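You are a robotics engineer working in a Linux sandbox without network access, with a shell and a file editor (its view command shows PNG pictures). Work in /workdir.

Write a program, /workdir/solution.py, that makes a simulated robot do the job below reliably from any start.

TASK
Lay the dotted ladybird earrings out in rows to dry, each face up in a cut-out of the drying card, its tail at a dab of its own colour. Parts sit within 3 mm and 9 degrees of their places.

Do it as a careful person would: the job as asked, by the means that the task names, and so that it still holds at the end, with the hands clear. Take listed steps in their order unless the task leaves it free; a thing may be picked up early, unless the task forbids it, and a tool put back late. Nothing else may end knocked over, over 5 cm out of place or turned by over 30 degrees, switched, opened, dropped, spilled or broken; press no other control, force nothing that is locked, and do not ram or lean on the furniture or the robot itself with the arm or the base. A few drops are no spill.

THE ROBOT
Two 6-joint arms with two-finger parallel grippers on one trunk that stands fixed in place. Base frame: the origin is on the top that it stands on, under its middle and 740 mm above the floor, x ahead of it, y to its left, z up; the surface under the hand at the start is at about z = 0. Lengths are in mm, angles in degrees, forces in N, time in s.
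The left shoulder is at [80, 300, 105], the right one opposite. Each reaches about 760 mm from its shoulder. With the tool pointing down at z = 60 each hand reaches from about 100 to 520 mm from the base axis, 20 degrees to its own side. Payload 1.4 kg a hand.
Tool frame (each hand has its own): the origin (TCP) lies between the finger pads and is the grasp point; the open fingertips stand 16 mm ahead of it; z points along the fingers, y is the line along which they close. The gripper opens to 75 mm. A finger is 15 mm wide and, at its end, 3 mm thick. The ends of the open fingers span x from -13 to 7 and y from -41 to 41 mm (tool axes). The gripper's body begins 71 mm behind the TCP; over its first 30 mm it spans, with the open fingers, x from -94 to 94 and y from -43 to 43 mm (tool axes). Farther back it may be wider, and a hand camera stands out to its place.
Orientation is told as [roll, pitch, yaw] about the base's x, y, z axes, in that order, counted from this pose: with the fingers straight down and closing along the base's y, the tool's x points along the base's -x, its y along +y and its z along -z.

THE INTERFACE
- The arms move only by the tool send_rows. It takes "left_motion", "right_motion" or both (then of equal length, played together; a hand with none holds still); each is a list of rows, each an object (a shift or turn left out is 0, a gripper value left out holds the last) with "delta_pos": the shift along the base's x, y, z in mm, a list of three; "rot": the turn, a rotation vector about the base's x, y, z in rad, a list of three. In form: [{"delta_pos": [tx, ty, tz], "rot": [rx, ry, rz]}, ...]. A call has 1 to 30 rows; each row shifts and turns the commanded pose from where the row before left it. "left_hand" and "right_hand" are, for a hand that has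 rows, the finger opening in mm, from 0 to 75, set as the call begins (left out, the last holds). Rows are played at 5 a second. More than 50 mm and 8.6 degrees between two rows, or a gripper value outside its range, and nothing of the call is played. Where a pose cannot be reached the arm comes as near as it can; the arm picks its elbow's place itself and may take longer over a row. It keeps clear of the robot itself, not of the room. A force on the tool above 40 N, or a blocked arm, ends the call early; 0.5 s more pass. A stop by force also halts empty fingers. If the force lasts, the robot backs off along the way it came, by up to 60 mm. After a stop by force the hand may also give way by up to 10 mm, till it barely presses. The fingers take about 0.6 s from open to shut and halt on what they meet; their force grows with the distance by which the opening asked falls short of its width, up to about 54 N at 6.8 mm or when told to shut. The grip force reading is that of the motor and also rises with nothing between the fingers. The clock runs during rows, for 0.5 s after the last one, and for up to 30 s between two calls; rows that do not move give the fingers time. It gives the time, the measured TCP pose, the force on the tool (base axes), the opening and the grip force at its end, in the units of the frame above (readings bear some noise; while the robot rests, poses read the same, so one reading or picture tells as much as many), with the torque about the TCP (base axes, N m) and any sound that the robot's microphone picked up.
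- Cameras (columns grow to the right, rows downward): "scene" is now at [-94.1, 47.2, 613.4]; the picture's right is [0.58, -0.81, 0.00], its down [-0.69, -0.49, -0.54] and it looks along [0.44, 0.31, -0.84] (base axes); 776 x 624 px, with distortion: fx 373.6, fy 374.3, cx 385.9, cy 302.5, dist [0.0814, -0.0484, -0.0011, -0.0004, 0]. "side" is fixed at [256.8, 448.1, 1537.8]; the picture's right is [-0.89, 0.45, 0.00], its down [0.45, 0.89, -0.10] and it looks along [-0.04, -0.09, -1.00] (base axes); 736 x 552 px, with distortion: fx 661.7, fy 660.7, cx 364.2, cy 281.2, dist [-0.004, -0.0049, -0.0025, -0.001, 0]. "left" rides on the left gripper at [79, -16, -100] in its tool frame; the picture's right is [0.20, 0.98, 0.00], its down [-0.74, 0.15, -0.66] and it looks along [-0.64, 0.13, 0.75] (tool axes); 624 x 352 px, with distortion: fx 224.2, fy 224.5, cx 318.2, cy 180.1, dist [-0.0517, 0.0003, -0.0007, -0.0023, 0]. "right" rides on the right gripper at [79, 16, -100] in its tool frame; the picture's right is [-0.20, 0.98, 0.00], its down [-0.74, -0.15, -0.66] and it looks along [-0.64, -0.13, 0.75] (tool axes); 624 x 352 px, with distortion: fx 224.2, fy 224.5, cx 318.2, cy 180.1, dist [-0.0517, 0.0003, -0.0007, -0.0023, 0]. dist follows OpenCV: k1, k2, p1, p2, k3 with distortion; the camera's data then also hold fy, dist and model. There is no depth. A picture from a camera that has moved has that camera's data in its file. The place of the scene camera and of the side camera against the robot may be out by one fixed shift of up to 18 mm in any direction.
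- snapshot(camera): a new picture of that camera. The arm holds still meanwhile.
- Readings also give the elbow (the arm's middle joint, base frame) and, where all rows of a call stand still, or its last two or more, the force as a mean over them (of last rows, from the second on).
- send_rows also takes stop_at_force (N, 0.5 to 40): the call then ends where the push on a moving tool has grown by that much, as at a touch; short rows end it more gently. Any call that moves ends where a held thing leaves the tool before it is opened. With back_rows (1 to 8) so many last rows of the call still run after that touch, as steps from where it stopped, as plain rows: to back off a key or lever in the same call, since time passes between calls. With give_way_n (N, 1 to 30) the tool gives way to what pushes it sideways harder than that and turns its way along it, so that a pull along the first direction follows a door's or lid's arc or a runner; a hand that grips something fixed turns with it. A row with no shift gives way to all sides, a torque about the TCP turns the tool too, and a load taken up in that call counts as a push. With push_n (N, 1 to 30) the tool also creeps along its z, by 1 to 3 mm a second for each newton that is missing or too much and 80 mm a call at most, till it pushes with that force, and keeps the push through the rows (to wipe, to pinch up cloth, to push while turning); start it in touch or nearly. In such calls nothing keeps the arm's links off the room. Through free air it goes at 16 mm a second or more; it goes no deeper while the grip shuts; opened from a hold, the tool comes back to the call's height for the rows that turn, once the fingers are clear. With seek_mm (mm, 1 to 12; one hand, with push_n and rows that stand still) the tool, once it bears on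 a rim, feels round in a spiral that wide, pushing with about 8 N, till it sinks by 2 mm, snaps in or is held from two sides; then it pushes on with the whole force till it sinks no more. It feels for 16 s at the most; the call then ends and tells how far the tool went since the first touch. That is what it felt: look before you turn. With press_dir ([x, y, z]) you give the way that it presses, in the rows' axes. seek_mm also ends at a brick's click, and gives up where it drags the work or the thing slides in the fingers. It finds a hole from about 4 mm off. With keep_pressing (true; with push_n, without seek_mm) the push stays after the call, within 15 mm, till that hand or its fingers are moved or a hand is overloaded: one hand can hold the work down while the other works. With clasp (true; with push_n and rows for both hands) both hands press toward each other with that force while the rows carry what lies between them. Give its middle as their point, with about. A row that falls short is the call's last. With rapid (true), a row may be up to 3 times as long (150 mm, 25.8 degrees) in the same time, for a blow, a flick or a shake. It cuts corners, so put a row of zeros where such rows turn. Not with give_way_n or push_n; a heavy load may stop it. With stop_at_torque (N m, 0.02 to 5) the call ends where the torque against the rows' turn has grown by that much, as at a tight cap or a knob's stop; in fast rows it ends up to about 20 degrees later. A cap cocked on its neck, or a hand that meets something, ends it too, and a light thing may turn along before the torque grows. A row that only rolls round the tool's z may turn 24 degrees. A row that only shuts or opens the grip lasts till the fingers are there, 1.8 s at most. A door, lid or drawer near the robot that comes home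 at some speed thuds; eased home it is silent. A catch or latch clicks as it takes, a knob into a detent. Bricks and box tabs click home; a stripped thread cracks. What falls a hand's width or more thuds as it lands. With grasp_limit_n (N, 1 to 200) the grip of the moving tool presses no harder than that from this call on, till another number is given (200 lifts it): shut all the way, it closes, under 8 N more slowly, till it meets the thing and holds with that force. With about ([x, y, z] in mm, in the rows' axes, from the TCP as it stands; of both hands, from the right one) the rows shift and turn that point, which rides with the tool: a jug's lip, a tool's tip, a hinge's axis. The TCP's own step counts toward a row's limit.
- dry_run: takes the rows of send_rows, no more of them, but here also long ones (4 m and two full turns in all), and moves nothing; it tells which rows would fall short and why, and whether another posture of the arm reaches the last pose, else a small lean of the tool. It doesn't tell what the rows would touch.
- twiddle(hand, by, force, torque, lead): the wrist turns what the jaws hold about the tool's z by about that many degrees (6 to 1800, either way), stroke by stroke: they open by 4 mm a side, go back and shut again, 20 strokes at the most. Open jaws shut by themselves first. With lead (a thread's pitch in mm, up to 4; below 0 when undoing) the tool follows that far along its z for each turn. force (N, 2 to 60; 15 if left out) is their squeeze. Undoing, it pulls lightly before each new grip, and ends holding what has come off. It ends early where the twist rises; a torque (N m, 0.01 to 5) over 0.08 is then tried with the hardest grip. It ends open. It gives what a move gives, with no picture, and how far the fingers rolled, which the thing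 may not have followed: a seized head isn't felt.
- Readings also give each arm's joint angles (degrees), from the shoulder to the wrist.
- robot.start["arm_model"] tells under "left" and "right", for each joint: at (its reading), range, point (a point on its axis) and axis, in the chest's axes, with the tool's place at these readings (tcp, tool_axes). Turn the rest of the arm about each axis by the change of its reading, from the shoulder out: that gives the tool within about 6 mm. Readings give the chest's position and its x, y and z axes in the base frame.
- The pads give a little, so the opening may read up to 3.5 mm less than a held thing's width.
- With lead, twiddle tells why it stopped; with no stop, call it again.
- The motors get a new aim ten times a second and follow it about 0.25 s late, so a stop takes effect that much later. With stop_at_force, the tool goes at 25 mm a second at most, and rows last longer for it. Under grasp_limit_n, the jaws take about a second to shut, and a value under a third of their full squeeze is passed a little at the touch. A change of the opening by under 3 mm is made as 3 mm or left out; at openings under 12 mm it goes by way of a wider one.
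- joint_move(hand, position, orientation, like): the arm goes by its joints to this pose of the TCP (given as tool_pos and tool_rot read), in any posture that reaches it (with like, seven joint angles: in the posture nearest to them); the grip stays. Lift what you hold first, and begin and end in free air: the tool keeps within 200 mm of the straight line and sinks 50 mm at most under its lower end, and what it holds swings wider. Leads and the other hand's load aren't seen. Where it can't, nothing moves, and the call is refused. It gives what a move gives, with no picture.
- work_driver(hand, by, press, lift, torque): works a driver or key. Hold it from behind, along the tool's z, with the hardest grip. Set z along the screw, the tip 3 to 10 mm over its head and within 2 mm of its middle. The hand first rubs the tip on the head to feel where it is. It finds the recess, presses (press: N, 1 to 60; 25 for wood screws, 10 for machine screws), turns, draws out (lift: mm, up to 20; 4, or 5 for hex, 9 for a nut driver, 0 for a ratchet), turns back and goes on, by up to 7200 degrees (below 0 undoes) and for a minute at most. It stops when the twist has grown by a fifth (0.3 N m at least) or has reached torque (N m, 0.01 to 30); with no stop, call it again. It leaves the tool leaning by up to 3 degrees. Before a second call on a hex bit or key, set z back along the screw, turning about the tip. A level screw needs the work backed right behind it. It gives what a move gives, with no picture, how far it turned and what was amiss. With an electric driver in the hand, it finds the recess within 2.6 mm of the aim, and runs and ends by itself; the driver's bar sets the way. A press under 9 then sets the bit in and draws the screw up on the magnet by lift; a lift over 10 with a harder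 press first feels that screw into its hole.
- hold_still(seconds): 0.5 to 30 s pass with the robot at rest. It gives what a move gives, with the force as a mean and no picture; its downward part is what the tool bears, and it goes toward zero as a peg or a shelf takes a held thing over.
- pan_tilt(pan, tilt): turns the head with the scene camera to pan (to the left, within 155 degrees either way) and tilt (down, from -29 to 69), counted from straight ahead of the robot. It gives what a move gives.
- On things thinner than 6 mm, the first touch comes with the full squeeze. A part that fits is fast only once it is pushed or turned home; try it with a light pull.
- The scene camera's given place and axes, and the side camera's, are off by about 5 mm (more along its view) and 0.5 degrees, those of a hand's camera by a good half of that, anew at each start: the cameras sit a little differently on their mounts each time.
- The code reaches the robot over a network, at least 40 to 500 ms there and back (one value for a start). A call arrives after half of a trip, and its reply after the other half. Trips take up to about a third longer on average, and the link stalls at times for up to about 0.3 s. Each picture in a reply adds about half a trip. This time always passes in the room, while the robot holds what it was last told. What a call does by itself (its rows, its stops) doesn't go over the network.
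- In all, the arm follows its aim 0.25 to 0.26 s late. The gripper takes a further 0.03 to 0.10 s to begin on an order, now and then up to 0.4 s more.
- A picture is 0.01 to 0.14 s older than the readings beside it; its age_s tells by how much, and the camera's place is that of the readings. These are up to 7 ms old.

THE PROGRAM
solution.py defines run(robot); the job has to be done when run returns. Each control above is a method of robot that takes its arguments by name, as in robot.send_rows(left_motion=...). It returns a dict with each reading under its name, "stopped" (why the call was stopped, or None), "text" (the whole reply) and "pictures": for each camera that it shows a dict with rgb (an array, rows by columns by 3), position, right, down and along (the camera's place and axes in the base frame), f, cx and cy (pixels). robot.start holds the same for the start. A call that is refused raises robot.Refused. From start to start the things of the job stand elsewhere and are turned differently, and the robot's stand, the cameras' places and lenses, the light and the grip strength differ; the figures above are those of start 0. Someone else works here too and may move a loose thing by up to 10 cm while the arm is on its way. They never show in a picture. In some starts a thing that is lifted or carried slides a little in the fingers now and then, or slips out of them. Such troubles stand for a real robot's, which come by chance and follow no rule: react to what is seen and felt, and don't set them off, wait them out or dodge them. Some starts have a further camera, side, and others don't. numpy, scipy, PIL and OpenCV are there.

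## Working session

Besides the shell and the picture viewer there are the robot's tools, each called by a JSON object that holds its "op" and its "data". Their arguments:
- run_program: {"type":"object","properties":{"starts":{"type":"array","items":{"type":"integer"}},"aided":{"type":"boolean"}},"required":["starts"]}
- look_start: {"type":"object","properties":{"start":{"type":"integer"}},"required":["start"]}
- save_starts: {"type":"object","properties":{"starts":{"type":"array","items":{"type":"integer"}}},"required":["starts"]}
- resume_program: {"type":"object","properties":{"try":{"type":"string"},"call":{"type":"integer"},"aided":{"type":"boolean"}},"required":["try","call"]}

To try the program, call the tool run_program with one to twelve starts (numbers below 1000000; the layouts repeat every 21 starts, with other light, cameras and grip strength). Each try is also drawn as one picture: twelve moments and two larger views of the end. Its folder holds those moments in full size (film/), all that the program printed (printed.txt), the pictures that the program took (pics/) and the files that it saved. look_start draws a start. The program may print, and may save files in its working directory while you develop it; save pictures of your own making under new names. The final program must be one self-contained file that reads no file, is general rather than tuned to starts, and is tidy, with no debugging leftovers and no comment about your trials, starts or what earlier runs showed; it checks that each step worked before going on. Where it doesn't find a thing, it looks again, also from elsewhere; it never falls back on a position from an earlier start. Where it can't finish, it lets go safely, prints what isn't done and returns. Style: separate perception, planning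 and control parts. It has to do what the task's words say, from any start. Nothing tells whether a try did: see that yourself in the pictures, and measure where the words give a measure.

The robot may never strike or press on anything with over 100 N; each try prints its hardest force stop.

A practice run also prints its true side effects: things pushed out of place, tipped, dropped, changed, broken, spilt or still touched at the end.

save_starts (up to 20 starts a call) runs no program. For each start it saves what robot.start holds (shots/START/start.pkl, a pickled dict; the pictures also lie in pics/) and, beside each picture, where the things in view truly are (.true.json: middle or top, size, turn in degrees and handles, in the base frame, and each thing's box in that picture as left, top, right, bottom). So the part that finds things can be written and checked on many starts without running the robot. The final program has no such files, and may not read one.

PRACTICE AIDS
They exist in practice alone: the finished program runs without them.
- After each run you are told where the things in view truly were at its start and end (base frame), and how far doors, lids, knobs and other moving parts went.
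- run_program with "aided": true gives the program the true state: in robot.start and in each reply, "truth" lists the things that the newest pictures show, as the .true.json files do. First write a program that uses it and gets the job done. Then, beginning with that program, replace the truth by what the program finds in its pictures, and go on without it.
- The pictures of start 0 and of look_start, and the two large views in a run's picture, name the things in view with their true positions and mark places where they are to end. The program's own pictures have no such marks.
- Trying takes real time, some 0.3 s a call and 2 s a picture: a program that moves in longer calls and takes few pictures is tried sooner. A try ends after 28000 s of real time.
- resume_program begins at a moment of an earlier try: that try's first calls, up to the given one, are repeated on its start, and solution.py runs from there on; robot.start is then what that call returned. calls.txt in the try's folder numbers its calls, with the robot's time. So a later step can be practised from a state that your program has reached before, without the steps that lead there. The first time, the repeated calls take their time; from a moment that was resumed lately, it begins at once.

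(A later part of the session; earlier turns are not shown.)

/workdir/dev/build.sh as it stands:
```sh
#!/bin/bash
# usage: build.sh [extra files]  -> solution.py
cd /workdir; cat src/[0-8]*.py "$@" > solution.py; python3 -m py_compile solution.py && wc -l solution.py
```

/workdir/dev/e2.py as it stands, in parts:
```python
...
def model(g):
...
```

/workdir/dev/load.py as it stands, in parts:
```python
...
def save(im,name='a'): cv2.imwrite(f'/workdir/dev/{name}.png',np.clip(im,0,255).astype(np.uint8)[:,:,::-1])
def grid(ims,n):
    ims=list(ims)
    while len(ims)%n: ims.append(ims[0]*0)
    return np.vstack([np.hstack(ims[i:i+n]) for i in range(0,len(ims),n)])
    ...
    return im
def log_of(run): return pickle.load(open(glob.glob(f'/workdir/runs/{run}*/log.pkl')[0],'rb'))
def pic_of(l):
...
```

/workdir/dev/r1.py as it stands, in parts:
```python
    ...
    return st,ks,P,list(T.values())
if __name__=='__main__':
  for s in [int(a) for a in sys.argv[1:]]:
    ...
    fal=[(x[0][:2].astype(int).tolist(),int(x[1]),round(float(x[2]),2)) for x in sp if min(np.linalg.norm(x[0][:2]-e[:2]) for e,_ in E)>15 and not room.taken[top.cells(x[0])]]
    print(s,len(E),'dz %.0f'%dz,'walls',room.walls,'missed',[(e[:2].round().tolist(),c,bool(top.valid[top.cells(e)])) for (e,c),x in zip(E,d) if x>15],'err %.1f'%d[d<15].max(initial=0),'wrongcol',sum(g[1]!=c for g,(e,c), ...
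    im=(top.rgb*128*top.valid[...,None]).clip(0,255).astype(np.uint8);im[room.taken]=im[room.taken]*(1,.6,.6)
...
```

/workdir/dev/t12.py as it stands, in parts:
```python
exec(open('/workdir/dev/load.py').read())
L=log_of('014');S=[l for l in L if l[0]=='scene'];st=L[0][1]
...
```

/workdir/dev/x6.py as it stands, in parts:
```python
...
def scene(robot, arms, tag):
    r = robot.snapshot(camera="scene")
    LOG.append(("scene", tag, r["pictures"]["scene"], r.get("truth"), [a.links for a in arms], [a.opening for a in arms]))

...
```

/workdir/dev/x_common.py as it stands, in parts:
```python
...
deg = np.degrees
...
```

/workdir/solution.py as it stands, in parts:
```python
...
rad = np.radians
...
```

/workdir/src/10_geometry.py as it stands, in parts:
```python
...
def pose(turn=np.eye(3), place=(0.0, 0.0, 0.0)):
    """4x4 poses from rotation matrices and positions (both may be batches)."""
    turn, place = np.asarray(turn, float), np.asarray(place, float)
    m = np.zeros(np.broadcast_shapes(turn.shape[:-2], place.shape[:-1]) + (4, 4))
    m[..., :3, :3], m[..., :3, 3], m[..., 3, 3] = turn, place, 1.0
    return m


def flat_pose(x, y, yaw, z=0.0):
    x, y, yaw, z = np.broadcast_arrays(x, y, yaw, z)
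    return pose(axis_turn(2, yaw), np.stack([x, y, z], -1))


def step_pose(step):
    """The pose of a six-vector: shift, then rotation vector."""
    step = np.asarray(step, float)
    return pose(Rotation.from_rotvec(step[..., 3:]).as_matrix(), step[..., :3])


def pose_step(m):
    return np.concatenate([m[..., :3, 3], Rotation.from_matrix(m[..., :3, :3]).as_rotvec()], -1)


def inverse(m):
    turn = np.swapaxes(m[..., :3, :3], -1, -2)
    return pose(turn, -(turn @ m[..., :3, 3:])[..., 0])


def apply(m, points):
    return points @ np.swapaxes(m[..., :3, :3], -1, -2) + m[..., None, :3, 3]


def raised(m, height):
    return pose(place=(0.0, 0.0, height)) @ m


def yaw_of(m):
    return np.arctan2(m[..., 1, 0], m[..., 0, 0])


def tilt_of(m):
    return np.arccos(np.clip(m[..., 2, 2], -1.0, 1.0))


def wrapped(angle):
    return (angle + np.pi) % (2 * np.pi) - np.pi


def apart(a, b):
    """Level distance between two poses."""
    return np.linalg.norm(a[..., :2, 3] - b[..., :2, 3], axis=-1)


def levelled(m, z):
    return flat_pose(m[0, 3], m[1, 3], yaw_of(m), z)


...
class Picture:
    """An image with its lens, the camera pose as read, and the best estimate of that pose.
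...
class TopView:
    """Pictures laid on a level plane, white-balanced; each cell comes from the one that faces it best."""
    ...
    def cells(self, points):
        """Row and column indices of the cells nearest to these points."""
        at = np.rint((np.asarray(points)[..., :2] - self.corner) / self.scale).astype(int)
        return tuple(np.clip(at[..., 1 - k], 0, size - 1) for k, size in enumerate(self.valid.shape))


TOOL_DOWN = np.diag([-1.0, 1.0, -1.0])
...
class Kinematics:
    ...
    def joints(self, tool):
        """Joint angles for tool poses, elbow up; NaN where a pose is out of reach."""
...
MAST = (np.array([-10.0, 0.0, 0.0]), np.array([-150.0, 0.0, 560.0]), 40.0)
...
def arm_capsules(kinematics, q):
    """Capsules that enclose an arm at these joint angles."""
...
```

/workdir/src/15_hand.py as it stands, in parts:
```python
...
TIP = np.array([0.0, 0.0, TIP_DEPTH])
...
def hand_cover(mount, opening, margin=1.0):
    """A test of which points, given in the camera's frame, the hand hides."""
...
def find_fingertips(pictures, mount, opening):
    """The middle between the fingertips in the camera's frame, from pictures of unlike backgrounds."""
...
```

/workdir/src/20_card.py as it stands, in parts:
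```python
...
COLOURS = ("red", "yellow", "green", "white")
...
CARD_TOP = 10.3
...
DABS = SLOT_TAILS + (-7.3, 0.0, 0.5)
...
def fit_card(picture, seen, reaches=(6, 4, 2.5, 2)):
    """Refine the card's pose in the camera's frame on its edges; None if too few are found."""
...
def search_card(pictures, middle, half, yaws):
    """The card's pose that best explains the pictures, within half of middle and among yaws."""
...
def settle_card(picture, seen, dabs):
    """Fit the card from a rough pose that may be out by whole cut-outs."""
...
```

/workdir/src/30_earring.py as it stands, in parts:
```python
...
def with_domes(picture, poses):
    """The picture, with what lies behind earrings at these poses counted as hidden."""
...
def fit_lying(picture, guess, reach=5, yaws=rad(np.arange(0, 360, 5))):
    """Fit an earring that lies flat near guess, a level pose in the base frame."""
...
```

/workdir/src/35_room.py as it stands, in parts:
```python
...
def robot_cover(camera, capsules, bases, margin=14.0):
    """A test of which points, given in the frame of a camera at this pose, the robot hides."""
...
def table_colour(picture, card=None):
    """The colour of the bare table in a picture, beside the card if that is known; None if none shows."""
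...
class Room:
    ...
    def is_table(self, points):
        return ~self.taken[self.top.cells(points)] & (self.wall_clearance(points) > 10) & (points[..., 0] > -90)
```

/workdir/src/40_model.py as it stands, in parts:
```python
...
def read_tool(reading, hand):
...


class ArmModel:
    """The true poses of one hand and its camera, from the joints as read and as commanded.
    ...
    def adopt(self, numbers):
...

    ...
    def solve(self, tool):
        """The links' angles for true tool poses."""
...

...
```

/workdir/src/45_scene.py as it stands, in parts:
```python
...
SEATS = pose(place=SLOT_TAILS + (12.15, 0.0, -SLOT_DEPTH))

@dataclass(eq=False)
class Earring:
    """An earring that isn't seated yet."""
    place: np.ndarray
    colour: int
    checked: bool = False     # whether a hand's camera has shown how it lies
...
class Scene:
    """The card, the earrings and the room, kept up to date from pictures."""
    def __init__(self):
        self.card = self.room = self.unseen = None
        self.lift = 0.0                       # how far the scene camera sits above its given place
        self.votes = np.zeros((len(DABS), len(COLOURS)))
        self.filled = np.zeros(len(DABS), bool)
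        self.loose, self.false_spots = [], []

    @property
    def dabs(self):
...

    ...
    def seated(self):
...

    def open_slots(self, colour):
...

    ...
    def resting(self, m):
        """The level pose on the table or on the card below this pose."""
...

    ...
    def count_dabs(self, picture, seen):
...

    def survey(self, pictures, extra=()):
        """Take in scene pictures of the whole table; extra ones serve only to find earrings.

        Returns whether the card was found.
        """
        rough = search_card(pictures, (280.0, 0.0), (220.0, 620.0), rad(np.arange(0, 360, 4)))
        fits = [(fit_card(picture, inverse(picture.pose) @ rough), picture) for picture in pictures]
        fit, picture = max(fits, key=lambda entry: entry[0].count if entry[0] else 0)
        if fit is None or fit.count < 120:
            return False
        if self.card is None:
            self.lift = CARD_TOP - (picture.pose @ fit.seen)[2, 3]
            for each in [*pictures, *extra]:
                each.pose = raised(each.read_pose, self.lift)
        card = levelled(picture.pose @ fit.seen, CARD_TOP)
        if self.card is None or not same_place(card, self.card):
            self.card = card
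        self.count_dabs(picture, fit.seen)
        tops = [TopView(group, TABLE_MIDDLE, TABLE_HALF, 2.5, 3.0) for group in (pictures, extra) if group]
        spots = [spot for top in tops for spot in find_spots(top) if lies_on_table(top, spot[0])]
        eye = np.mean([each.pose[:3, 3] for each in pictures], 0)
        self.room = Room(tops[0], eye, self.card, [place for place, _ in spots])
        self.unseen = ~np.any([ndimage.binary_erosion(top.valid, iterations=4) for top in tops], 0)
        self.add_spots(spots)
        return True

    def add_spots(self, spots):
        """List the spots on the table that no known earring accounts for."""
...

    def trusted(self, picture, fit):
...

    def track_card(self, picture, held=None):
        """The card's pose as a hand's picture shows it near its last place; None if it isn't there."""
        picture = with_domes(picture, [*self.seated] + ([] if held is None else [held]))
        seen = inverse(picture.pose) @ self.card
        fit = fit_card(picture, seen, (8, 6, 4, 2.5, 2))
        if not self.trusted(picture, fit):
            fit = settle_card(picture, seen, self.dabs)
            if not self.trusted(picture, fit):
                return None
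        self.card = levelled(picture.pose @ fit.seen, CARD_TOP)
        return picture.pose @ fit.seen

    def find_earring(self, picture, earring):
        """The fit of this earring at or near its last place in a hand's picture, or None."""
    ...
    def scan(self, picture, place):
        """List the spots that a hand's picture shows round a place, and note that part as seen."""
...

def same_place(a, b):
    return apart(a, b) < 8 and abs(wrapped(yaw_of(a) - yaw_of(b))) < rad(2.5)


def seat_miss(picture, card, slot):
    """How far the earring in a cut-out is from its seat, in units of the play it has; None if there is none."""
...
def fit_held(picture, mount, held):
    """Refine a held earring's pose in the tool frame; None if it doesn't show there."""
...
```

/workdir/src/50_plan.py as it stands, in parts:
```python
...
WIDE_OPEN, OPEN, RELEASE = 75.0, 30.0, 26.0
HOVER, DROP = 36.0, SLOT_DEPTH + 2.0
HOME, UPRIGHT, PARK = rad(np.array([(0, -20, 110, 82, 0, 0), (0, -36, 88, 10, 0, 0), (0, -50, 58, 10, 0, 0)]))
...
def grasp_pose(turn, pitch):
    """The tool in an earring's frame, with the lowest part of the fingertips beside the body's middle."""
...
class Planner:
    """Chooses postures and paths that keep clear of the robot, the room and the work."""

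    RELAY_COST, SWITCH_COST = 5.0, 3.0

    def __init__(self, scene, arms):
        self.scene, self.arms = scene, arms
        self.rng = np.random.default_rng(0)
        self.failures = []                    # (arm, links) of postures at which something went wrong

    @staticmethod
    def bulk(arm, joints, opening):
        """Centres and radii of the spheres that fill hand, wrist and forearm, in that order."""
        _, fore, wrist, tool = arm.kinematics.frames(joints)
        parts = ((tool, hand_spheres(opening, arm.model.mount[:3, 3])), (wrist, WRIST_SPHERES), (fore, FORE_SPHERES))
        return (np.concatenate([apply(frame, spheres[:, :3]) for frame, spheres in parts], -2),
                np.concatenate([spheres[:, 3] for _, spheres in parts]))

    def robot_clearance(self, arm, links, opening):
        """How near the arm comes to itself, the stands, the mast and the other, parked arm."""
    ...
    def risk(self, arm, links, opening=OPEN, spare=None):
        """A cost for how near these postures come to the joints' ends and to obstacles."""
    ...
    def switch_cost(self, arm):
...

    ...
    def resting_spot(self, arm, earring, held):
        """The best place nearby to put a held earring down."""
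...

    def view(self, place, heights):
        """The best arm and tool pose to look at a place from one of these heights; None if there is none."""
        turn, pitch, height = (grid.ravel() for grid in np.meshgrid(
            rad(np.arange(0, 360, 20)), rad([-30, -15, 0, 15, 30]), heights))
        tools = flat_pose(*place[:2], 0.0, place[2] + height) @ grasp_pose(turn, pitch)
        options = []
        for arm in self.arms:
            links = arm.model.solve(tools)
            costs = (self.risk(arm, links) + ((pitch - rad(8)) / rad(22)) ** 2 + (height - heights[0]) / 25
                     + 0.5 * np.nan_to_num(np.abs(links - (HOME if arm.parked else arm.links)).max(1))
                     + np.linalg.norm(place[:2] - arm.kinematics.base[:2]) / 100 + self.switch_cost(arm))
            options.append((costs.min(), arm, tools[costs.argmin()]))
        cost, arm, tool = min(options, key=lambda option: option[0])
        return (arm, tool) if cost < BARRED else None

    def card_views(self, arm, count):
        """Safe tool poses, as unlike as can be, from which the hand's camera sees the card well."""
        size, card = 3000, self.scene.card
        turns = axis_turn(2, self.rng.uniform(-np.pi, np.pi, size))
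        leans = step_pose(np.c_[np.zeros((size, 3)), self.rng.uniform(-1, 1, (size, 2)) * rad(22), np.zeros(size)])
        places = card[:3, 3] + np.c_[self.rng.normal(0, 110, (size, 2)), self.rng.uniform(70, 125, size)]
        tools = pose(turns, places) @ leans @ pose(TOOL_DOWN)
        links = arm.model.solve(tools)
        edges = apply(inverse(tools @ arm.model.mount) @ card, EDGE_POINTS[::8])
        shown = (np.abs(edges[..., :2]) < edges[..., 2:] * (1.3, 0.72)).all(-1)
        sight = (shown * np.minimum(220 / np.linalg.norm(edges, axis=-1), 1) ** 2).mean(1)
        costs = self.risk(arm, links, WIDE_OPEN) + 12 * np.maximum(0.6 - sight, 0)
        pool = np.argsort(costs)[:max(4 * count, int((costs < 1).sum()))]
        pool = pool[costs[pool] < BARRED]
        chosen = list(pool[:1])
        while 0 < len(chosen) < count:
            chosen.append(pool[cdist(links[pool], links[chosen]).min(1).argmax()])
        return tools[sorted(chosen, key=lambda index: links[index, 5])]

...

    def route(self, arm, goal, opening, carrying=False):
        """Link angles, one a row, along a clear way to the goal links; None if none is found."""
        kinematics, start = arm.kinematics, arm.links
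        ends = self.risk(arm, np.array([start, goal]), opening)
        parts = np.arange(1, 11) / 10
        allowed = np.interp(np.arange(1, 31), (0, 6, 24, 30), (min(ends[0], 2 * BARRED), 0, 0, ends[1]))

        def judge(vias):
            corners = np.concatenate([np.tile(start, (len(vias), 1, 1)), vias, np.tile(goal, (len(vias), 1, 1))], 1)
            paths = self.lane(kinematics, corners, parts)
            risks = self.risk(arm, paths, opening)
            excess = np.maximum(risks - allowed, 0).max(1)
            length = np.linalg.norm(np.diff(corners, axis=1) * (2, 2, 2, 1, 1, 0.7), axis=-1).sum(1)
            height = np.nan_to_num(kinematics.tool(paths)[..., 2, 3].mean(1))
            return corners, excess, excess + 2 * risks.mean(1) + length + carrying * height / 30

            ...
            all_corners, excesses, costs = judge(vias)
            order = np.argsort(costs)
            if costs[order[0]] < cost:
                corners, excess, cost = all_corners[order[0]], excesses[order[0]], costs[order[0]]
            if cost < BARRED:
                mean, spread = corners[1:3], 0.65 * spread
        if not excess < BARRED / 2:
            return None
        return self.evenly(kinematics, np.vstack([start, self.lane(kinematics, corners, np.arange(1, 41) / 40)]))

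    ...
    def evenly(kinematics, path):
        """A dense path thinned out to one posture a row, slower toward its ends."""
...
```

```bash
cd /workdir; cp -r src dev/old/src_v2
cat > src/60_control.py <<'E'


# ======================================================================================
# Control
# ======================================================================================

class Setback(Exception):
    """A step didn't work out."""


class Unreachable(Setback):
    """A move was left out, as the arm can't make it."""


class Halted(Setback):
    """A move ended early."""


class Arm:
    """Moves one arm to true poses, making up for the friction in its joints.

    A joint follows its command only once that is ahead by more than its lag; with the command
    midway between the two lags it rests without creeping.
    """

    LAG = rad(np.array([[-0.68, -1.6, -1.05, -0.78, -0.8, -0.62], [0.68, 1.05, 1.05, 0.78, 0.8, 0.62]]))
    PULSE_GAIN = np.array([0.85, 0.9, 0.95, 0.42, 0.48, 0.48])
    PULSE_SCATTER = rad(np.array([0.12, 0.2, 0.2, 0.1, 0.06, 0.09]))
    ROW_SHIFT, ROW_TURN, CALL_ROWS = 45.0, rad(8), 30

    def __init__(self, robot, hand):
        self.robot, self.hand = robot, hand
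        self.model = ArmModel(robot.start, hand)
        self.kinematics = self.model.kinematics
        self.lag = self.LAG.copy()
        self.parked = self.calibrated = False
        self.held = None                      # the pose, in the tool frame, of the earring in the fingers
        self.note(robot.start)
        self.command = self.read

    def note(self, reply):
        self.read = self.kinematics.joints(read_tool(reply, self.hand))
        self.opening = reply[self.hand + "_opening"]

    @property
    def links(self):
        return self.model.links(self.read, self.command)

    @property
    def tool(self):
        return self.model.tool(self.links)

    def look(self):
        """A picture from the hand's camera, with its true pose."""
        picture = Picture(self.robot.snapshot(camera=self.hand)["pictures"][self.hand])
        self.read = self.kinematics.joints(picture.read_pose @ inverse(self.model.read_mount))
        picture.pose = self.tool @ self.model.mount
        picture.hidden = hand_cover(self.model.mount, self.opening)
        return picture

    def rows(self, commands):
        """Rows that lead through these joint commands, and the command after each."""
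        rows, after, last = [], [], self.command
        for command in np.clip(commands, self.kinematics.low + rad(0.5), self.kinematics.high - rad(0.5)):
            ends = self.kinematics.tool(np.array([last, command]))
            step = pose_step(inverse(ends[0]) @ ends[1])
            count = int(max(np.linalg.norm(step[:3]) / self.ROW_SHIFT, np.linalg.norm(step[3:]) / self.ROW_TURN)) + 1
            between = np.linspace(last, command, count + 1)
            tools = self.kinematics.tool(between)
            for a, b in zip(tools, tools[1:]):
                rows.append({"delta_pos": (b - a)[:3, 3].tolist(),
                             "rot": pose_step(b @ inverse(a))[3:].tolist()})
            after += list(between[1:])
            last = command
        return rows, after

    def play(self, commands, opening=None, rehearse=False):
        """Send the rows for these joint commands, after a dry run if asked."""
        if not np.isfinite(commands).all():
            raise Unreachable("the pose is out of reach")
        fingers = {} if opening is None else {self.hand + "_hand": float(opening)}
        rows, after = self.rows(commands)
        for first in range(0, len(rows), self.CALL_ROWS):
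            motion = {self.hand + "_motion": rows[first:first + self.CALL_ROWS]}
            if rehearse and "would fall short" in self.robot.dry_run(**motion)["text"]:
                raise Unreachable("the arm would fall short")
            reply = self.robot.send_rows(**motion, **fingers)
            self.command = after[first:first + self.CALL_ROWS][-1]
            self.note(reply)
            if reply["stopped"] or "out of reach" in reply["text"]:
                self.command = self.read
                raise Halted(reply["stopped"] or "the arm fell short")

    def follow(self, path, opening=None, rehearse=False):
        """Go through these link angles, one a row, and come to rest at the last."""
        start, middle = self.links, self.lag.mean(0)
        steps = np.diff(np.vstack([start, path]), axis=0)
        ways = np.where(np.abs(steps) > rad(0.01), np.sign(steps), 0)
        commands = path + middle + ways * (self.lag[1] - middle)
        self.play([*commands, *[commands[-1]] * 3, path[-1] + middle], opening, rehearse)
        self.learn(ways[-1], self.links - path[-1], 0.25)

    def glide(self, links, opening=None):
        """Turn all joints evenly to these link angles."""
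        self.follow(evenly(self.kinematics, np.linspace(self.links, links, 40)), opening)

    def slide(self, tool, step=12.0, rehearse=False):
        """Go along a straight line to a true tool pose."""
        start = self.tool
        way = pose_step(inverse(start) @ tool)
        count = int(max(np.linalg.norm(way[:3]) / step, np.linalg.norm(way[3:]) / rad(0.4 * step))) + 1
        self.follow(self.model.solve(start @ step_pose(np.arange(1, count + 1)[:, None] / count * way)),
                    rehearse=rehearse)

    def swing(self, joints):
        """Go by the joints to a posture that lies in the arm's own plane, straight ahead."""
        tool = self.kinematics.tool(joints)
        turn = Rotation.from_matrix(tool[:3, :3] @ TOOL_DOWN).as_euler("xyz", degrees=True)
        shoulder, elbow, pitch = np.degrees(joints[1:4]).tolist()
        self.robot.joint_move(hand=self.hand, position=tool[:3, 3].tolist(), orientation=turn.tolist(),
                              like=[0.0, shoulder, 0.0, elbow, pitch, 90.0, 0.0])
        self.command = self.read = joints

    def park(self):
        """From HOME, raise the arm out of the scene camera's view of the table."""
        self.glide(UPRIGHT)
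        self.swing(PARK)
        self.parked = True

    def unpark(self):
        self.swing(UPRIGHT)
        self.parked = False
        self.glide(HOME)

    def pulse(self, step):
        """Move the links by a small step, with one row beyond their lags."""
        start, middle = self.links, self.lag.mean(0)
        lag, half = self.lag[1] - middle, np.abs(step) / self.PULSE_GAIN / 2
        height = np.sign(step) * (lag + half + np.sqrt(half * (half + 2 * lag)))
        self.play([start + middle + height] + [start + middle + step] * 2)
        self.learn(np.sign(step), (self.links - start - step) / self.PULSE_GAIN, 0.2)

    def learn(self, ways, overshoot, rate):
        """Adjust the lags of the joints that moved by how far they overshot."""
        for side, way in enumerate((-1, 1)):
            lag = self.lag[side] - rate * (ways == way) * np.clip(overshoot, -rad(0.8), rad(0.8))
            self.lag[side] = np.clip(lag, self.LAG[side] - rad(0.5), self.LAG[side] + rad(0.5))

    def miss(self, links, grip, goal):
        """The shift and turn, in the goal's axes, by which the frame grip of the tool misses its goal."""
        return pose_step(inverse(goal) @ self.model.tool(links) @ grip)

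    def fine_step(self, grip, goal, tolerance):
        """The step of those joints that promise to bring the miss down farthest."""
        trials = self.links + np.vstack([np.zeros(6), 1e-4 * np.eye(6)])
        misses = self.miss(trials, grip, goal) / tolerance
        effects = (misses[1:] - misses[0]).T / 1e-4
        scatter = ((effects * self.PULSE_SCATTER) ** 2).sum(0)
        best = (np.inf, None)
        for code in range(1, 64):
            used = (code >> np.arange(6)) & 1 > 0
            step = np.zeros(6)
            step[used] = np.linalg.lstsq(effects[:, used], -misses[0], rcond=None)[0]
            cost = ((misses[0] + effects @ step) ** 2).sum() + scatter[used].sum()
            best = min(best, (cost, step), key=lambda entry: entry[0])
        return best[1] * min(1.0, rad(2.5) / max(np.abs(best[1]).max(), 1e-9))

    def settle(self, aim, tolerance, tries):
        """Pulse a frame of the tool to its goal, both as aim gives them; returns the last miss in
        units of the tolerance, which is eased for the later tries."""
        for attempt in range(tries + 1):
            grip, goal = aim()
            miss = np.abs(self.miss(self.links, grip, goal) / tolerance).max()
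            if miss <= max(1.0, 0.5 + attempt / tries) or attempt == tries:
                return miss
            self.pulse(self.fine_step(grip, goal, tolerance))

    def touch_down(self, tool, press=4.0, tries=4):
        """Sink straight to a true tool pose and on, until the fingertips rest on something."""
        lag = self.lag.copy()
        for _ in range(tries):
            tool = raised(tool, -press)
            self.slide(tool, 6.0)
            self.lag = lag.copy()
            if self.tool[2, 3] - tool[2, 3] > 0.6 * press:
                self.play([self.links + lag.mean(0)] * 2)
                return
        raise Setback("nothing to rest the fingers on")

    def set_fingers(self, opening):
        self.play([self.command] * 3, opening)
E
python3 - <<'E'
import re
p='/workdir/src/50_plan.py';s=open(p).read()
i=s.index("    @staticmethod\n    def evenly");ev=s[i:];s=s[:i].rstrip()+"\n"
ev="\n".join(l[4:] for l in ev.split("\n")[1:])
s=s.replace("@dataclass\nclass Transfer",ev.rstrip()+"\n\n\n@dataclass\nclass Transfer").replace("self.evenly(","evenly(")
open(p,'w').write(s)

p='/workdir/src/45_scene.py';s=open(p).read()
old=s[s.index("    def survey(self"):s.index("        tops = [TopView(group")]
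new='''    def balance(self, picture, camera):
        """Set the picture's neutral colour from the bare table in it, else from the camera's last picture."""
        colour = table_colour(picture, self.card)
        if colour is not None:
            self.neutrals[camera] = colour
        picture.neutral = self.neutrals.get(camera, picture.neutral)

    def find_card(self, pictures):
        """Search scene pictures of the whole table for the card; returns whether it was found."""
        rough = search_card(pictures, (280.0, 0.0), (220.0, 620.0), rad(np.arange(0, 360, 4)))
        fits = [(fit_card(picture, inverse(picture.pose) @ rough), picture) for picture in pictures]
        fit, picture = max(fits, key=lambda entry: entry[0].count if entry[0] else 0)
        if fit is None or fit.count < 120:
            return False
        card = picture.pose @ fit.seen
        if self.card is None:
            self.lift = CARD_TOP - card[2, 3]
        if self.card is None or not same_place(card, self.card):
            self.card = levelled(card, CARD_TOP)
        self.count_dabs(picture, fit.seen)
        return True

    def survey(self, pictures, extra):
        """Map the room and list the earrings from scene pictures; the extra ones only add earrings."""
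        for picture in [*pictures, *extra]:
            picture.pose = raised(picture.read_pose, self.lift)
'''
s=s.replace(old,new).replace("        self.add_spots(spots)\n        return True\n","        self.add_spots(spots)\n")
s=s.replace("        self.loose, self.false_spots = [], []\n","        self.loose, self.false_spots, self.neutrals = [], [], {}\n")
s=s.replace('''    def track_card(self''','''    def sight_card(self, picture, search):
        """The card's pose in the frame of a hand's camera whose own pose is only roughly known, or None."""
        card = self.card
        if search:
            card = search_card([picture], card[:2, 3], (60.0, 60.0), yaw_of(card) + rad(np.arange(-10, 11, 2)))
        fit = settle_card(with_domes(picture, self.seated), inverse(picture.pose) @ card, self.dabs)
        if not self.trusted(picture, fit) or fit.count < 130:
            return None
        self.count_dabs(picture, fit.seen)
        return fit.seen

    def track_card(self''')
open(p,'w').write(s)
E
cat > src/70_job.py <<'E'


# ======================================================================================
# The job
# ======================================================================================

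class Job:
    """Takes the earrings to the card colour by colour, checking each step."""

    HEAD_POSES = ((50, 58), (0, 60), (-50, 58))
    VIEW_HEIGHTS = ((45.0, 80.0, 130.0), (120.0, 80.0, 170.0))
    PICK_TOLERANCE = np.r_[1.5, 1.5, 2.5, rad([2, 2, 2.5])]
    SEAT_TOLERANCE = np.r_[0.4, 0.4, 1.1, rad([2.5, 2.5, 1.0])]
    MOST_TURNS, MOST_HANDLINGS = 150, 10

    def __init__(self, robot):
        self.robot = robot
        self.arms = [Arm(robot, hand) for hand in ("left", "right")]
        self.scene = Scene()
        self.planner = Planner(self.scene, self.arms)
        self.turns = 0

    # ---- looking -----------------------------------------------------------------------

    def scene_picture(self, data):
        picture = Picture(data)
        picture.pose = raised(picture.read_pose, self.scene.lift)
        capsules = [MAST] + [capsule for arm in self.arms for capsule in arm_capsules(arm.kinematics, arm.links)]
        picture.hidden = robot_cover(picture.pose, capsules, [arm.kinematics.base for arm in self.arms])
        self.scene.balance(picture, "scene")
        return picture

    def look_round(self):
        """Scene pictures of the whole table, from which the card's place is brought up to date."""
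        for shift in (0, 20, -20):
            pictures = []
            for pan, tilt in self.HEAD_POSES:
                self.robot.pan_tilt(pan=pan + shift, tilt=tilt)
                pictures.append(self.scene_picture(self.robot.snapshot(camera="scene")["pictures"]["scene"]))
            if self.scene.find_card(pictures):
                return pictures
        raise Setback("the card isn't to be seen")

    def survey(self, extra=()):
        for arm in self.arms:
            self.park(arm)
        self.scene.survey(self.look_round(), extra)

    def look(self, arm):
        picture = arm.look()
        self.scene.balance(picture, arm.hand)
        return picture

    def look_at(self, place, heights):
        """Bring a hand's camera over a place; returns that arm and its picture."""
        arm = self.planner.viewer(place, heights)
        self.use(arm)
        self.go(arm, self.planner.view(arm, place, heights)[1], OPEN)
        return arm, self.look(arm)

    def locate(self, picture, earring):
        """Bring the earring's pose up to date from a hand's picture; returns whether it was found."""
        fit = self.scene.find_earring(picture, earring)
        earring.checked = fit is not None
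        if fit:
            earring.place, earring.colour = self.scene.resting(picture.pose @ fit.seen), fit.colour
        return earring.checked

    def inspect(self, earring):
        """See how an earring lies, and strike it off the list if it isn't there."""
        for heights in self.VIEW_HEIGHTS:
            _, picture = self.look_at(earring.place[:3, 3], heights)
            if self.locate(picture, earring):
                return
        self.scene.loose.remove(earring)
        self.scene.false_spots.append(earring.place)
        self.scene.scan(picture, earring.place[:3, 3])

    # ---- moving ------------------------------------------------------------------------

    def reach(self, arm, links, opening):
        """Go along a clear way to these link angles."""
        for _ in range(3):
            path = self.planner.route(arm, links, opening)
            if path is not None:
                try:
                    return arm.follow(path, opening if arm.held is None else None, rehearse=True)
                except Unreachable:
                    self.planner.failures.append((arm, path[self.planner.tightest(arm, path, opening)]))
        self.planner.failures.append((arm, links))
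        raise Unreachable("no clear way was found")

    def go(self, arm, tool, opening=OPEN):
        self.reach(arm, arm.model.solve(tool), opening)

    def rise(self, arm):
        """Lift the fingertips clear of the work."""
        height = apply(arm.tool, TIP[None])[0, 2]
        if height < HOVER - 3:
            arm.slide(raised(arm.tool, HOVER + CARD_TOP / 2 - height))

    def park(self, arm):
        if not arm.parked:
            self.rise(arm)
            self.reach(arm, HOME, OPEN)
            arm.park()

    def use(self, arm):
        """Make this the working arm, with the other one out of its way."""
        if arm.parked and not all(each.parked for each in self.arms):
            self.survey()
        for _ in range(3):
            if not arm.calibrated:
                self.calibrate(arm)
        if not arm.calibrated:
            raise Setback(f"the {arm.hand} hand's place can't be told from the card")
        if arm.parked:
            arm.unpark()

    def calibrate(self, arm):
        """Learn where a hand truly is from views of the card, which has to lie still meanwhile."""
        card, views, pictures = self.scene.card, [], []
        arm.model.adopt(ArmModel.USUAL)
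        if arm.parked:
            arm.unpark()
        for tool in self.planner.card_views(arm, 11):
            try:
                self.go(arm, tool, WIDE_OPEN)
            except Unreachable:
                continue
            pictures.append(self.look(arm))
            seen = self.scene.sight_card(pictures[-1], search=len(views) < 3)
            if seen is not None:
                views.append((arm.read, arm.command, seen))
                arm.model.calibrate(views, card)
        steady = len(views) >= 6
        if steady:
            fingertips = find_fingertips(pictures, arm.model.mount, arm.opening)
            steady = np.sort(arm.model.calibrate(views, card, fingertips))[-2] < 3
        self.survey()
        arm.calibrated = steady and same_place(card, self.scene.card)

    # ---- handling ----------------------------------------------------------------------

    def pick(self, arm, earring, grasp):
        """Take the earring with this grasp; returns False if it doesn't lie as planned for."""
        planned = earring.place
        self.go(arm, raised(planned @ grasp, HOVER))
        if not self.locate(self.look(arm), earring) or not same_place(planned, earring.place, 10, rad(8)):
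            return False
        earring.handled += 1
        earring.checked = False
        place = earring.place
        arm.slide(raised(place @ grasp, 4), rehearse=True)
        for _ in range(2):
            arm.settle(lambda: (inverse(grasp), raised(place, 4)), self.PICK_TOLERANCE, 6)
            arm.touch_down(place @ grasp)
            place = raised(place, arm.miss(arm.links, inverse(grasp), place)[2])
            picture = self.look(arm)
            fit = fit_lying(picture, place, 5, rad([-8, -4, 0, 4, 8]))
            if fit is None or fit.dots < 0.3:
                raise Setback("the earring isn't between the fingers")
            place = picture.pose @ fit.seen
            if np.all(np.abs(arm.miss(arm.links, inverse(grasp), place)[:2]) < 3):
                break
            arm.slide(raised(arm.tool, 4))
        else:
            raise Setback("the fingers don't come to the earring's middle")
        held = inverse(arm.tool) @ place
        held[1, 3] = 0.0
        arm.set_fingers(0.0)
        arm.held = held
        self.rise_with(arm, earring)
        return True

    def rise_with(self, arm, earring):
        if not 12 < arm.opening < 22:
            raise Setback("the fingers didn't close on the earring")
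        arm.slide(raised(arm.tool, HOVER))
        held = fit_held(self.look(arm), arm.model.mount, arm.held)
        if held is None:
            raise Setback("the earring isn't in the fingers")
        arm.held = held

    def seat(self, arm, earring, slot):
        """Line the held earring up over its cut-out, let it drop in and check how it lies."""
        def aim():
            picture = self.look(arm)
            held = fit_held(picture, arm.model.mount, arm.held)
            if held is None or np.abs(pose_step(inverse(arm.held) @ held) / (1.2, 1, 1, 1, 1, rad(4))).max() > 1:
                raise Setback("the earring has slid in the fingers")
            before, card = self.scene.card, self.scene.track_card(picture, arm.tool @ arm.held)
            if card is None or not same_place(before, card):
                raise Setback("the card has been moved")
            return arm.held, raised(card @ SEATS[slot], DROP)

        self.go(arm, raised(self.scene.card @ SEATS[slot] @ inverse(arm.held), DROP + 22))
        arm.slide(raised(aim()[1] @ inverse(arm.held), 1.5), 8.0, rehearse=True)
        if arm.settle(aim, self.SEAT_TOLERANCE, 16) > 2:
            raise Setback("the earring doesn't come to its cut-out")
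        self.let_go(arm, earring)
        self.scene.loose.remove(earring)
        self.scene.filled[slot] = True
        self.check_slots(self.look(arm), [slot], earring.handled)

    def put_down(self, arm, earring, spot):
        tool = spot @ inverse(arm.held)
        self.go(arm, raised(tool, HOVER))
        arm.slide(raised(tool, 4), rehearse=True)
        arm.touch_down(tool)
        self.let_go(arm, earring)

    def let_go(self, arm, earring):
        earring.place, earring.checked = self.scene.resting(arm.tool @ arm.held), False
        arm.held = None
        arm.set_fingers(RELEASE)
        arm.slide(raised(arm.tool, HOVER))

    def check_slots(self, picture, slots, handled=0):
        """Put the earrings of these cut-outs back on the list unless the picture shows them seated."""
        card = self.scene.track_card(picture)
        if card is None:
            raise Setback("the card has been moved")
        for slot in slots:
            miss = seat_miss(picture, card, slot)
            if miss is None or miss > 1:
                self.scene.filled[slot] = False
                place = self.scene.resting(card @ SEATS[slot])
                self.scene.loose.append(Earring(place, self.scene.dabs[slot], handled=handled))

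    def handle(self, earring):
        """Take one step with this earring: look at it, or move it toward its cut-out."""
        if not earring.checked:
            return self.inspect(earring)
        transfer = self.planner.transfer(earring)
        if transfer is None:
            earring.handled += 1
            raise Unreachable("no grasp was found")
        if transfer.arm.parked:
            return self.use(transfer.arm)
        if self.pick(transfer.arm, earring, transfer.grasp):
            if transfer.slot is None:
                self.put_down(transfer.arm, earring, transfer.spot)
            else:
                self.seat(transfer.arm, earring, transfer.slot)

    def recover(self, earring, setback):
        """Empty the hand safely and look at the scene anew."""
        for arm in self.arms:
            if arm.parked:
                continue
            if isinstance(setback, (Halted, Unreachable)):
                self.planner.failures.append((arm, arm.links))
            if arm.held is not None and arm.opening > 12:
                try:
                    self.rise(arm)
                    self.look_round()
                    self.put_down(arm, earring, self.planner.resting_spot(arm, earring, arm.held))
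                except Setback:
                    pass
            if arm.held is not None:
                self.let_go(arm, earring)
        self.survey()

    # ---- the whole ---------------------------------------------------------------------

    def candidates(self, colour):
        return [earring for earring in self.scene.loose
                if earring.colour == colour and earring.handled < self.MOST_HANDLINGS]

    def search(self, colour):
        """Look for a missing earring with the scene camera, then with the hands."""
        self.survey()
        for place in self.planner.lookouts():
            if self.candidates(colour):
                return
            try:
                self.scene.scan(self.look_at(place, self.VIEW_HEIGHTS[1])[1], place)
            except Unreachable:
                continue

    def lay_out(self, colour):
        """Fill the cut-outs of one colour."""
        searches = 0
        while self.scene.open_slots(colour).size and self.turns < self.MOST_TURNS and searches < 3:
            self.turns += 1
            earring = min(self.candidates(colour), key=self.planner.urgency, default=None)
            try:
                if earring is None:
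                    searches += 1
                    self.search(colour)
                else:
                    self.handle(earring)
            except Setback as setback:
                self.recover(earring, setback)

    def check_card(self):
        """Look once more at every filled cut-out."""
        due = list(np.flatnonzero(self.scene.filled))
        while due and self.turns < self.MOST_TURNS:
            self.turns += 1
            near = [slot for slot in due if apart(SEATS[slot], SEATS[due[0]]) < 50]
            try:
                middle = (self.scene.card @ SEATS[near])[:, :3, 3].mean(0)
                self.check_slots(self.look_at(middle, self.VIEW_HEIGHTS[0])[1], near)
                due = [slot for slot in due if slot not in near]
            except Setback as setback:
                self.recover(None, setback)

    def work(self):
        first = self.scene_picture(self.robot.start["pictures"]["scene"])
        for arm in self.arms:
            arm.glide(np.r_[arm.links[0], HOME[1:]], OPEN)
            arm.glide(HOME)
            arm.park()
        self.survey([first])
        self.use(min(self.arms, key=lambda arm: np.linalg.norm(arm.kinematics.base - self.scene.card[:3, 3])))
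        for _ in range(3):
            for colour in range(len(COLOURS)):
                self.lay_out(colour)
            self.check_card()
            if self.scene.filled.all():
                break
        for arm in self.arms:
            self.park(arm)

    def report(self):
        missing = [COLOURS[dab] if dab >= 0 else "unknown" for dab in self.scene.dabs[~self.scene.filled]]
        if missing:
            print("Not done: no earring was seated at these dabs:", ", ".join(missing))
        else:
            print("All earrings lie in their cut-outs.")


def run(robot):
    job = Job(robot)
    try:
        job.work()
    except (Setback, robot.Refused) as trouble:
        print("Stopped early:", trouble)
    job.report()
E
python3 - <<'E'
p='/workdir/src/50_plan.py';s=open(p).read()
old=s[s.index("    def view(self"):s.index("    def card_views")]
new='''    def view(self, arm, place, heights):
        """The cost and the tool pose of this arm's best view of a place from one of these heights."""
        turn, pitch, height = (grid.ravel() for grid in np.meshgrid(
            rad(np.arange(0, 360, 20)), rad([-30, -15, 0, 15, 30]), heights))
        tools = flat_pose(*place[:2], 0.0, place[2] + height) @ grasp_pose(turn, pitch)
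        links = arm.model.solve(tools)
        costs = (self.risk(arm, links) + ((pitch - rad(8)) / rad(22)) ** 2 + np.abs(height - heights[0]) / 25
                 + 0.5 * np.nan_to_num(np.abs(links - (HOME if arm.parked else arm.links)).max(1))
                 + np.linalg.norm(place[:2] - arm.kinematics.base[:2]) / 100 + self.switch_cost(arm))
        return costs.min(), tools[costs.argmin()]

    def viewer(self, place, heights):
        return min(self.arms, key=lambda arm: self.view(arm, place, heights)[0])

    def urgency(self, earring):
        """A rank for which earring to go on with: those already looked at, then those near the working arm."""
        reach = min(np.linalg.norm(earring.place[:2, 3] - arm.kinematics.base[:2]) + 100 * self.switch_cost(arm)
                    for arm in self.arms)
        return earring.handled > 3, not earring.checked, reach

    def lookouts(self):
        """Places to search with a hand's camera: first what the scene camera can't see, then the rest."""
        top, room = self.scene.room.top, self.scene.room
        points = top.points[::12, ::12].reshape(-1, 3) * (1, 1, 0)
        reach = cdist(points, [arm.kinematics.base * (1, 1, 0) for arm in self.arms]).min(1)
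        from_card = self.scene.from_card(points)
        usable = room.is_table(points) & (reach > 70) & (reach < 540) & (from_card < 380)
        order = np.argsort(from_card + 1000 * ~self.scene.unseen[top.cells(points)])
        places = []
        for point in points[order[usable[order]]]:
            if all(np.linalg.norm(point - other) > 130 for other in places):
                places.append(point)
        return places

    def tightest(self, arm, path, opening):
        """The index of the posture on a path that comes nearest to the robot itself."""
        return self.robot_clearance(arm, path, opening).argmin()

'''
s=s.replace(old,new)
s=s.replace("def route(self, arm, goal, opening, carrying=False):","def route(self, arm, goal, opening):").replace("carrying * height / 30","(arm.held is not None) * height / 30")
open(p,'w').write(s)
p='/workdir/src/45_scene.py';s=open(p).read()
s=s.replace('''def same_place(a, b):
    return apart(a, b) < 8 and abs(wrapped(yaw_of(a) - yaw_of(b))) < rad(2.5)''','''def same_place(a, b, shift=8.0, turn=rad(2.5)):
    return apart(a, b) < shift and abs(wrapped(yaw_of(a) - yaw_of(b))) < turn''')
open(p,'w').write(s)
E
sed -i 's/\[0-8\]\*/[0-8]*/' dev/build.sh; dev/build.sh
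```

```text
1912 solution.py
```

```bash
cd /workdir; cat > dev/r2.py <<'E'
exec(open('/workdir/dev/load.py').read())
class FakeRobot:
    def __init__(s,st): s.start=st
def offline_job(run):
    L=log_of(run);st=[l for l in L if l[0]=='start'][0][1];job=Job(FakeRobot(st))
    first=job.scene_picture(st['pictures']['scene']);P=[];T={}
    for e in st['truth']:T[(e['name'],tuple(e['centre']))]=e
    for l in L:
        if l[0]=='scene' and l[1]!='shape':
            for a,q in zip(job.arms,l[4]):a.read=a.command=q
            P.append(job.scene_picture(l[2]))
        if l[0] in('scene','hand'):
            for e in l[3]:T[(e['name'],tuple(e['centre']))]=e
    for a in job.arms:a.read=a.command=PARK;a.parked=True
    ok=job.scene.find_card(P);job.scene.survey(P,[first])
    return job,P,list(T.values()),ok
def draw_room(sc):
    top=sc.room.top;im=(top.rgb*128*top.valid[...,None]).clip(0,255).astype(np.uint8);im[sc.room.taken]=im[sc.room.taken]*(1,.6,.6)
    im[sc.unseen]=im[sc.unseen]//2+(0,0,60)
    for e in sc.loose:r,cc=top.cells(e.place[:3,3]);cv2.circle(im,(int(cc),int(r)),9,[(255,0,0),(255,255,0),(0,255,0),(255,255,255)][e.colour],1)
    for p in apply(sc.card,DABS):r,cc=top.cells(p);cv2.circle(im,(int(cc),int(r)),1,(0,255,255),1)
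    return im.transpose(1,0,2)[::-1,::-1]
def true_earrings(sc,T):
    tc=[t for t in T if 'card' in t['name']][0];W=sc.card@inverse(flat_pose(*tc['centre'][:2],rad(tc['yaw']+90),CARD_TOP))
    return [Earring(W@flat_pose(*t['centre'][:2],rad(t['yaw']+90))@pose(place=(-11,0,0)),COLOURS.index(t['name'].split()[0]),True) for t in T if 'lady' in t['name']],W
if __name__=='__main__':
  ims=[]
  for run in sys.argv[1:]:
    t0=time.time();job,P,T,ok=offline_job(run+'/' if 0 else run);sc=job.scene;t1=time.time()
    E,W=true_earrings(sc,T)
    D=np.array([[apart(e.place,l.place) for l in sc.loose] for e in E])
    print(run,ok,len(E),'lift %.0f'%sc.lift,'W',pose_step(W)[[0,1,5]]*[1,1,57],'dabs',''.join(map(str,sc.dabs)),'walls',sc.room.walls,'missed',[(e.place[:2,3].round().tolist(),e.colour) for e,d in zip(E,D) if d.min()>15],'err %.1f'%D.min(1)[D.min(1)<15].max(),'wrongcol',sum(sc.loose[d.argmin()].colour!=e.colour for e,d in zip(E,D) if d.min()<15),'false',[(l.place[:2,3].round().tolist(),l.colour) for l,d in zip(sc.loose,D.T) if d.min()>15],'%.1fs'%(t1-t0))
    ims.append(draw_room(sc))
  save(grid(ims,2))
E
sed -i "s#runs/{run}\*/log.pkl')\[0\]#runs/{run}/log.pkl')[0] if glob.glob(f'/workdir/runs/{run}/log.pkl') else glob.glob(f'/workdir/runs/{run}*/log.pkl')[0]#" dev/load.py; grep -n log_of dev/load.py; python3 dev/r2.py 014_start10 013_start{0,1,6,7,9,12,14,15,17,18,19,20}
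```

```text
23:def log_of(run): return pickle.load(open(glob.glob(f'/workdir/runs/{run}/log.pkl')[0] if glob.glob(f'/workdir/runs/{run}/log.pkl') else glob.glob(f'/workdir/runs/{run}*/log.pkl')[0],'rb'))
014_start10 True 15 lift -5 W [ -4.94 -12.46  -0.43] dabs 00112233223-1-1-1-11 walls [np.float64(802.5), np.float64(857.5)] missed [] err 6.9 wrongcol 0 false [([145.0, 660.0], 1), ([590.0, -640.0], 3), ([402.0, -35.0], 3)] 4.9s
013_start0 True 15 lift -3 W [ -9.55 -39.34   0.09] dabs -1-1-1-1233-1-1330011-1 walls [inf, inf] missed [([178.0, 82.0], 0), ([40.0, 104.0], 0), ([226.0, 731.0], 1), ([29.0, 580.0], 1), ([137.0, 264.0], 2), ([234.0, 611.0], 2), ([388.0, 90.0], 3), ([352.0, 632.0], 3), ([353.0, -23.0], 2), ([98.0, 570.0], 2), ([321.0, 51.0], 3), ([340.0, 588.0], 3), ([272.0, 75.0], 0), ([410.0, 476.0], 1)] err 9.5 wrongcol 1 false [([322.0, 88.0], 3), ([355.0, 15.0], 2), ([390.0, 128.0], 3), ([275.0, 112.0], 0), ([180.0, 120.0], 0), ([42.0, 142.0], 0), ([-85.0, 270.0], 3), ([448.0, -70.0], 3), ([-82.0, 52.0], 3), ([415.0, -335.0], 3), ([235.0, 650.0], 2), ([100.0, 610.0], 2), ([32.0, 618.0], 1), ([228.0, 770.0], 1), ([-85.0, 598.0], 3), ([400.0, -298.0], 3)] 4.7s
013_start1 True 15 lift 6 W [6.05 0.16 0.4 ] dabs 0011223322330011 walls [inf, inf] missed [([164.0, 435.0], 1), ([261.0, 440.0], 2), ([422.0, 370.0], 3)] err 14.7 wrongcol 0 false [([300.0, 305.0], 1), ([202.0, -460.0], 3)] 4.8s
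013_start6 True 16 lift 1 W [ 9.54 23.68  0.5 ] dabs 0011223322330011 walls [inf, inf] missed [([226.0, -159.0], 0), ([396.0, 371.0], 1), ([282.0, -182.0], 2), ([464.0, -211.0], 3), ([452.0, 344.0], 3), ([549.0, -278.0], 2), ([353.0, -301.0], 3), ([363.0, 185.0], 3), ([244.0, -266.0], 0), ([440.0, 185.0], 1), ([184.0, -322.0], 0)] err 14.4 wrongcol 0 false [([295.0, -190.0], 2), ([565.0, -290.0], 2), ([458.0, 180.0], 1), ([470.0, 340.0], 3), ([240.0, -165.0], 0), ([260.0, -285.0], 0), ([380.0, 180.0], 3), ([362.0, -318.0], 3), ([480.0, -222.0], 3), ([200.0, -342.0], 0)] 4.5sTraceback (most recent call last):
  File "/workdir/dev/r2.py", line 32, in <module>
    print(run,ok,len(E),'lift %.0f'%sc.lift,'W',pose_step(W)[[0,1,5]]*[1,1,57],'dabs',''.join(map(str,sc.dabs)),'walls',sc.room.walls,'missed',[(e.place[:2,3].round().tolist(),e.colour) for e,d in zip(E,D) if d.min()>15],'err %.1f'%D.min(1)[D.min(1)<15].max(),'wrongcol',sum(sc.loose[d.argmin()].colour!=e.colour for e,d in zip(E,D) if d.min()<15),'false',[(l.place[:2,3].round().tolist(),l.colour) for l,d in zip(sc.loose,D.T) if d.min()>15],'%.1fs'%(t1-t0))
                                                                                                                                                                                                                                        ~~~~~~~~~~~~~~~~~~~~~~~~~^^
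    return umr_maximum(a, axis, None, out, keepdims, initial, where)
ValueError: zero-size array to reduction operation maximum which has no identity
```

```bash
cd /workdir; cat > dev/r3.py <<'E'
exec(open('/workdir/dev/r2.py').read().split("if __name__")[0])
ims=[]
for run in sys.argv[1:]:
    job,P,T,ok=offline_job(run);sc=job.scene
    tc=[t for t in T if 'card' in t['name']][0];print(run,tc['centre'],tc['yaw']+90,len(P))
    rough=search_card(P,(280.0,0.0),(220.0,620.0),rad(np.arange(0,360,4)));print(' rough',rough[:2,3],deg(yaw_of(rough)))
    for p in P:
        for nm,f in(('fit',fit_card(p,inverse(p.pose)@rough)),):
            if f: c=p.pose@f.seen;print('  ',nm,c[:3,3],deg(yaw_of(c)).round(1),deg(tilt_of(c)).round(1),round(f.share,2),f.count,p.neutral)
    ims.append(draw_room(sc))
save(grid(ims,2))
E
python3 dev/r3.py 014_start10 013_start{0,1,6,7,9}
```

```text
014_start10 [225.0, 410.0, 6.0] 0.0 3
 rough [225. 395.] 0.0
   fit [225.57 393.79  10.91] -0.4 0.2 0.95 463 [169.04 157.78 141.93]
   fit [223.13 395.83  10.31] -0.4 0.4 0.96 469 [166.08 155.   138.22]
   fit [220.81 398.51  11.71] -0.0 0.4 0.89 109 [167.71 159.51 140.63]
013_start0 [275.0, 360.0, 6.0] 0.0 5
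 rough [265.  357.5] 0.0
   fit [265.25 357.81   9.75] 0.2 0.1 0.92 205 [168.75 160.43 153.32]
   fit [264.43 356.82  10.85] 0.2 0.1 0.93 244 [164.66 155.8  148.73]
   fit [261.01 355.82  14.03] 0.4 0.4 0.94 120 [166.2  158.29 151.32]
   fit [261.36 358.23   7.62] 0.9 5.6 0.92 60 [163.59 156.23 149.7 ]
   fit [261.08 355.89  14.2 ] 0.3 0.5 0.93 77 [163.61 156.04 149.24]
013_start1 [263.0, 59.0, 6.0] -2.0 5
 rough [272.5  65. ] 0.0
   fit [274.15  69.16  11.85] -1.5 0.4 0.94 508 [167.03 153.25 138.74]
   fit [273.48  63.87   9.99] -1.6 0.3 0.94 510 [162.73 151.19 137.43]
   fit [268.57  60.97  10.45] -1.6 0.1 0.95 513 [163.14 152.46 138.93]
   fit [274.1   69.11  11.84] -1.5 0.4 0.93 443 [163.87 154.52 140.58]
   fit [268.63  61.    10.3 ] -1.6 0.1 0.95 514 [161.14 154.04 140.38]
013_start6 [245.0, 2.0, 6.0] 102.0 5
 rough [265.  20.] 104.0
   fit [254.51  27.81  10.3 ] 102.5 0.8 0.97 523 [147.06 132.82 120.62]
   fit [263.75  20.5   13.57] 102.5 1.0 0.95 514 [149.32 136.64 124.39]
   fit [263.44   9.22  14.64] 102.5 0.9 0.96 521 [147.48 134.76 123.26]
   fit [254.47  27.76  10.37] 102.5 0.8 0.97 523 [144.95 127.76 116.37]
   fit [263.49   9.16  14.6 ] 102.5 0.9 0.96 521 [146.16 136.06 124.54]
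013_start7 [261.0, 342.0, 6.0] 0.0 5
 rough [265.  297.5] 0.0
   fit [263.75 297.84  11.38] 0.4 0.3 0.71 232 [208.11 192.03 173.35]
   fit [262.48 297.03  10.3 ] 0.3 0.2 0.74 275 [205.41 189.47 170.99]
   fit [259.79 297.24  12.02] 0.4 0.2 0.65 168 [210.8  195.4  176.41]
   fit [262.13 299.94   3.52] 1.4 6.5 0.45 68 [205.83 190.46 172.11]
   fit [259.23 296.94  12.9 ] 0.6 0.2 0.55 106 [207.08 192.26 174.12]
013_start9 [223.0, 306.0, 6.0] -3.0 5
 rough [210.  317.5] -4.0000000000000195
   fit [210.55 317.28   6.22] -2.5 0.4 0.92 268 [169.2  161.46 150.47]
   fit [213.41 323.38  10.27] -2.5 0.3 0.93 300 [167.11 159.62 149.12]
   fit [210.48 317.23   7.02] -2.5 0.1 0.94 158 [161.87 156.23 146.17]
```

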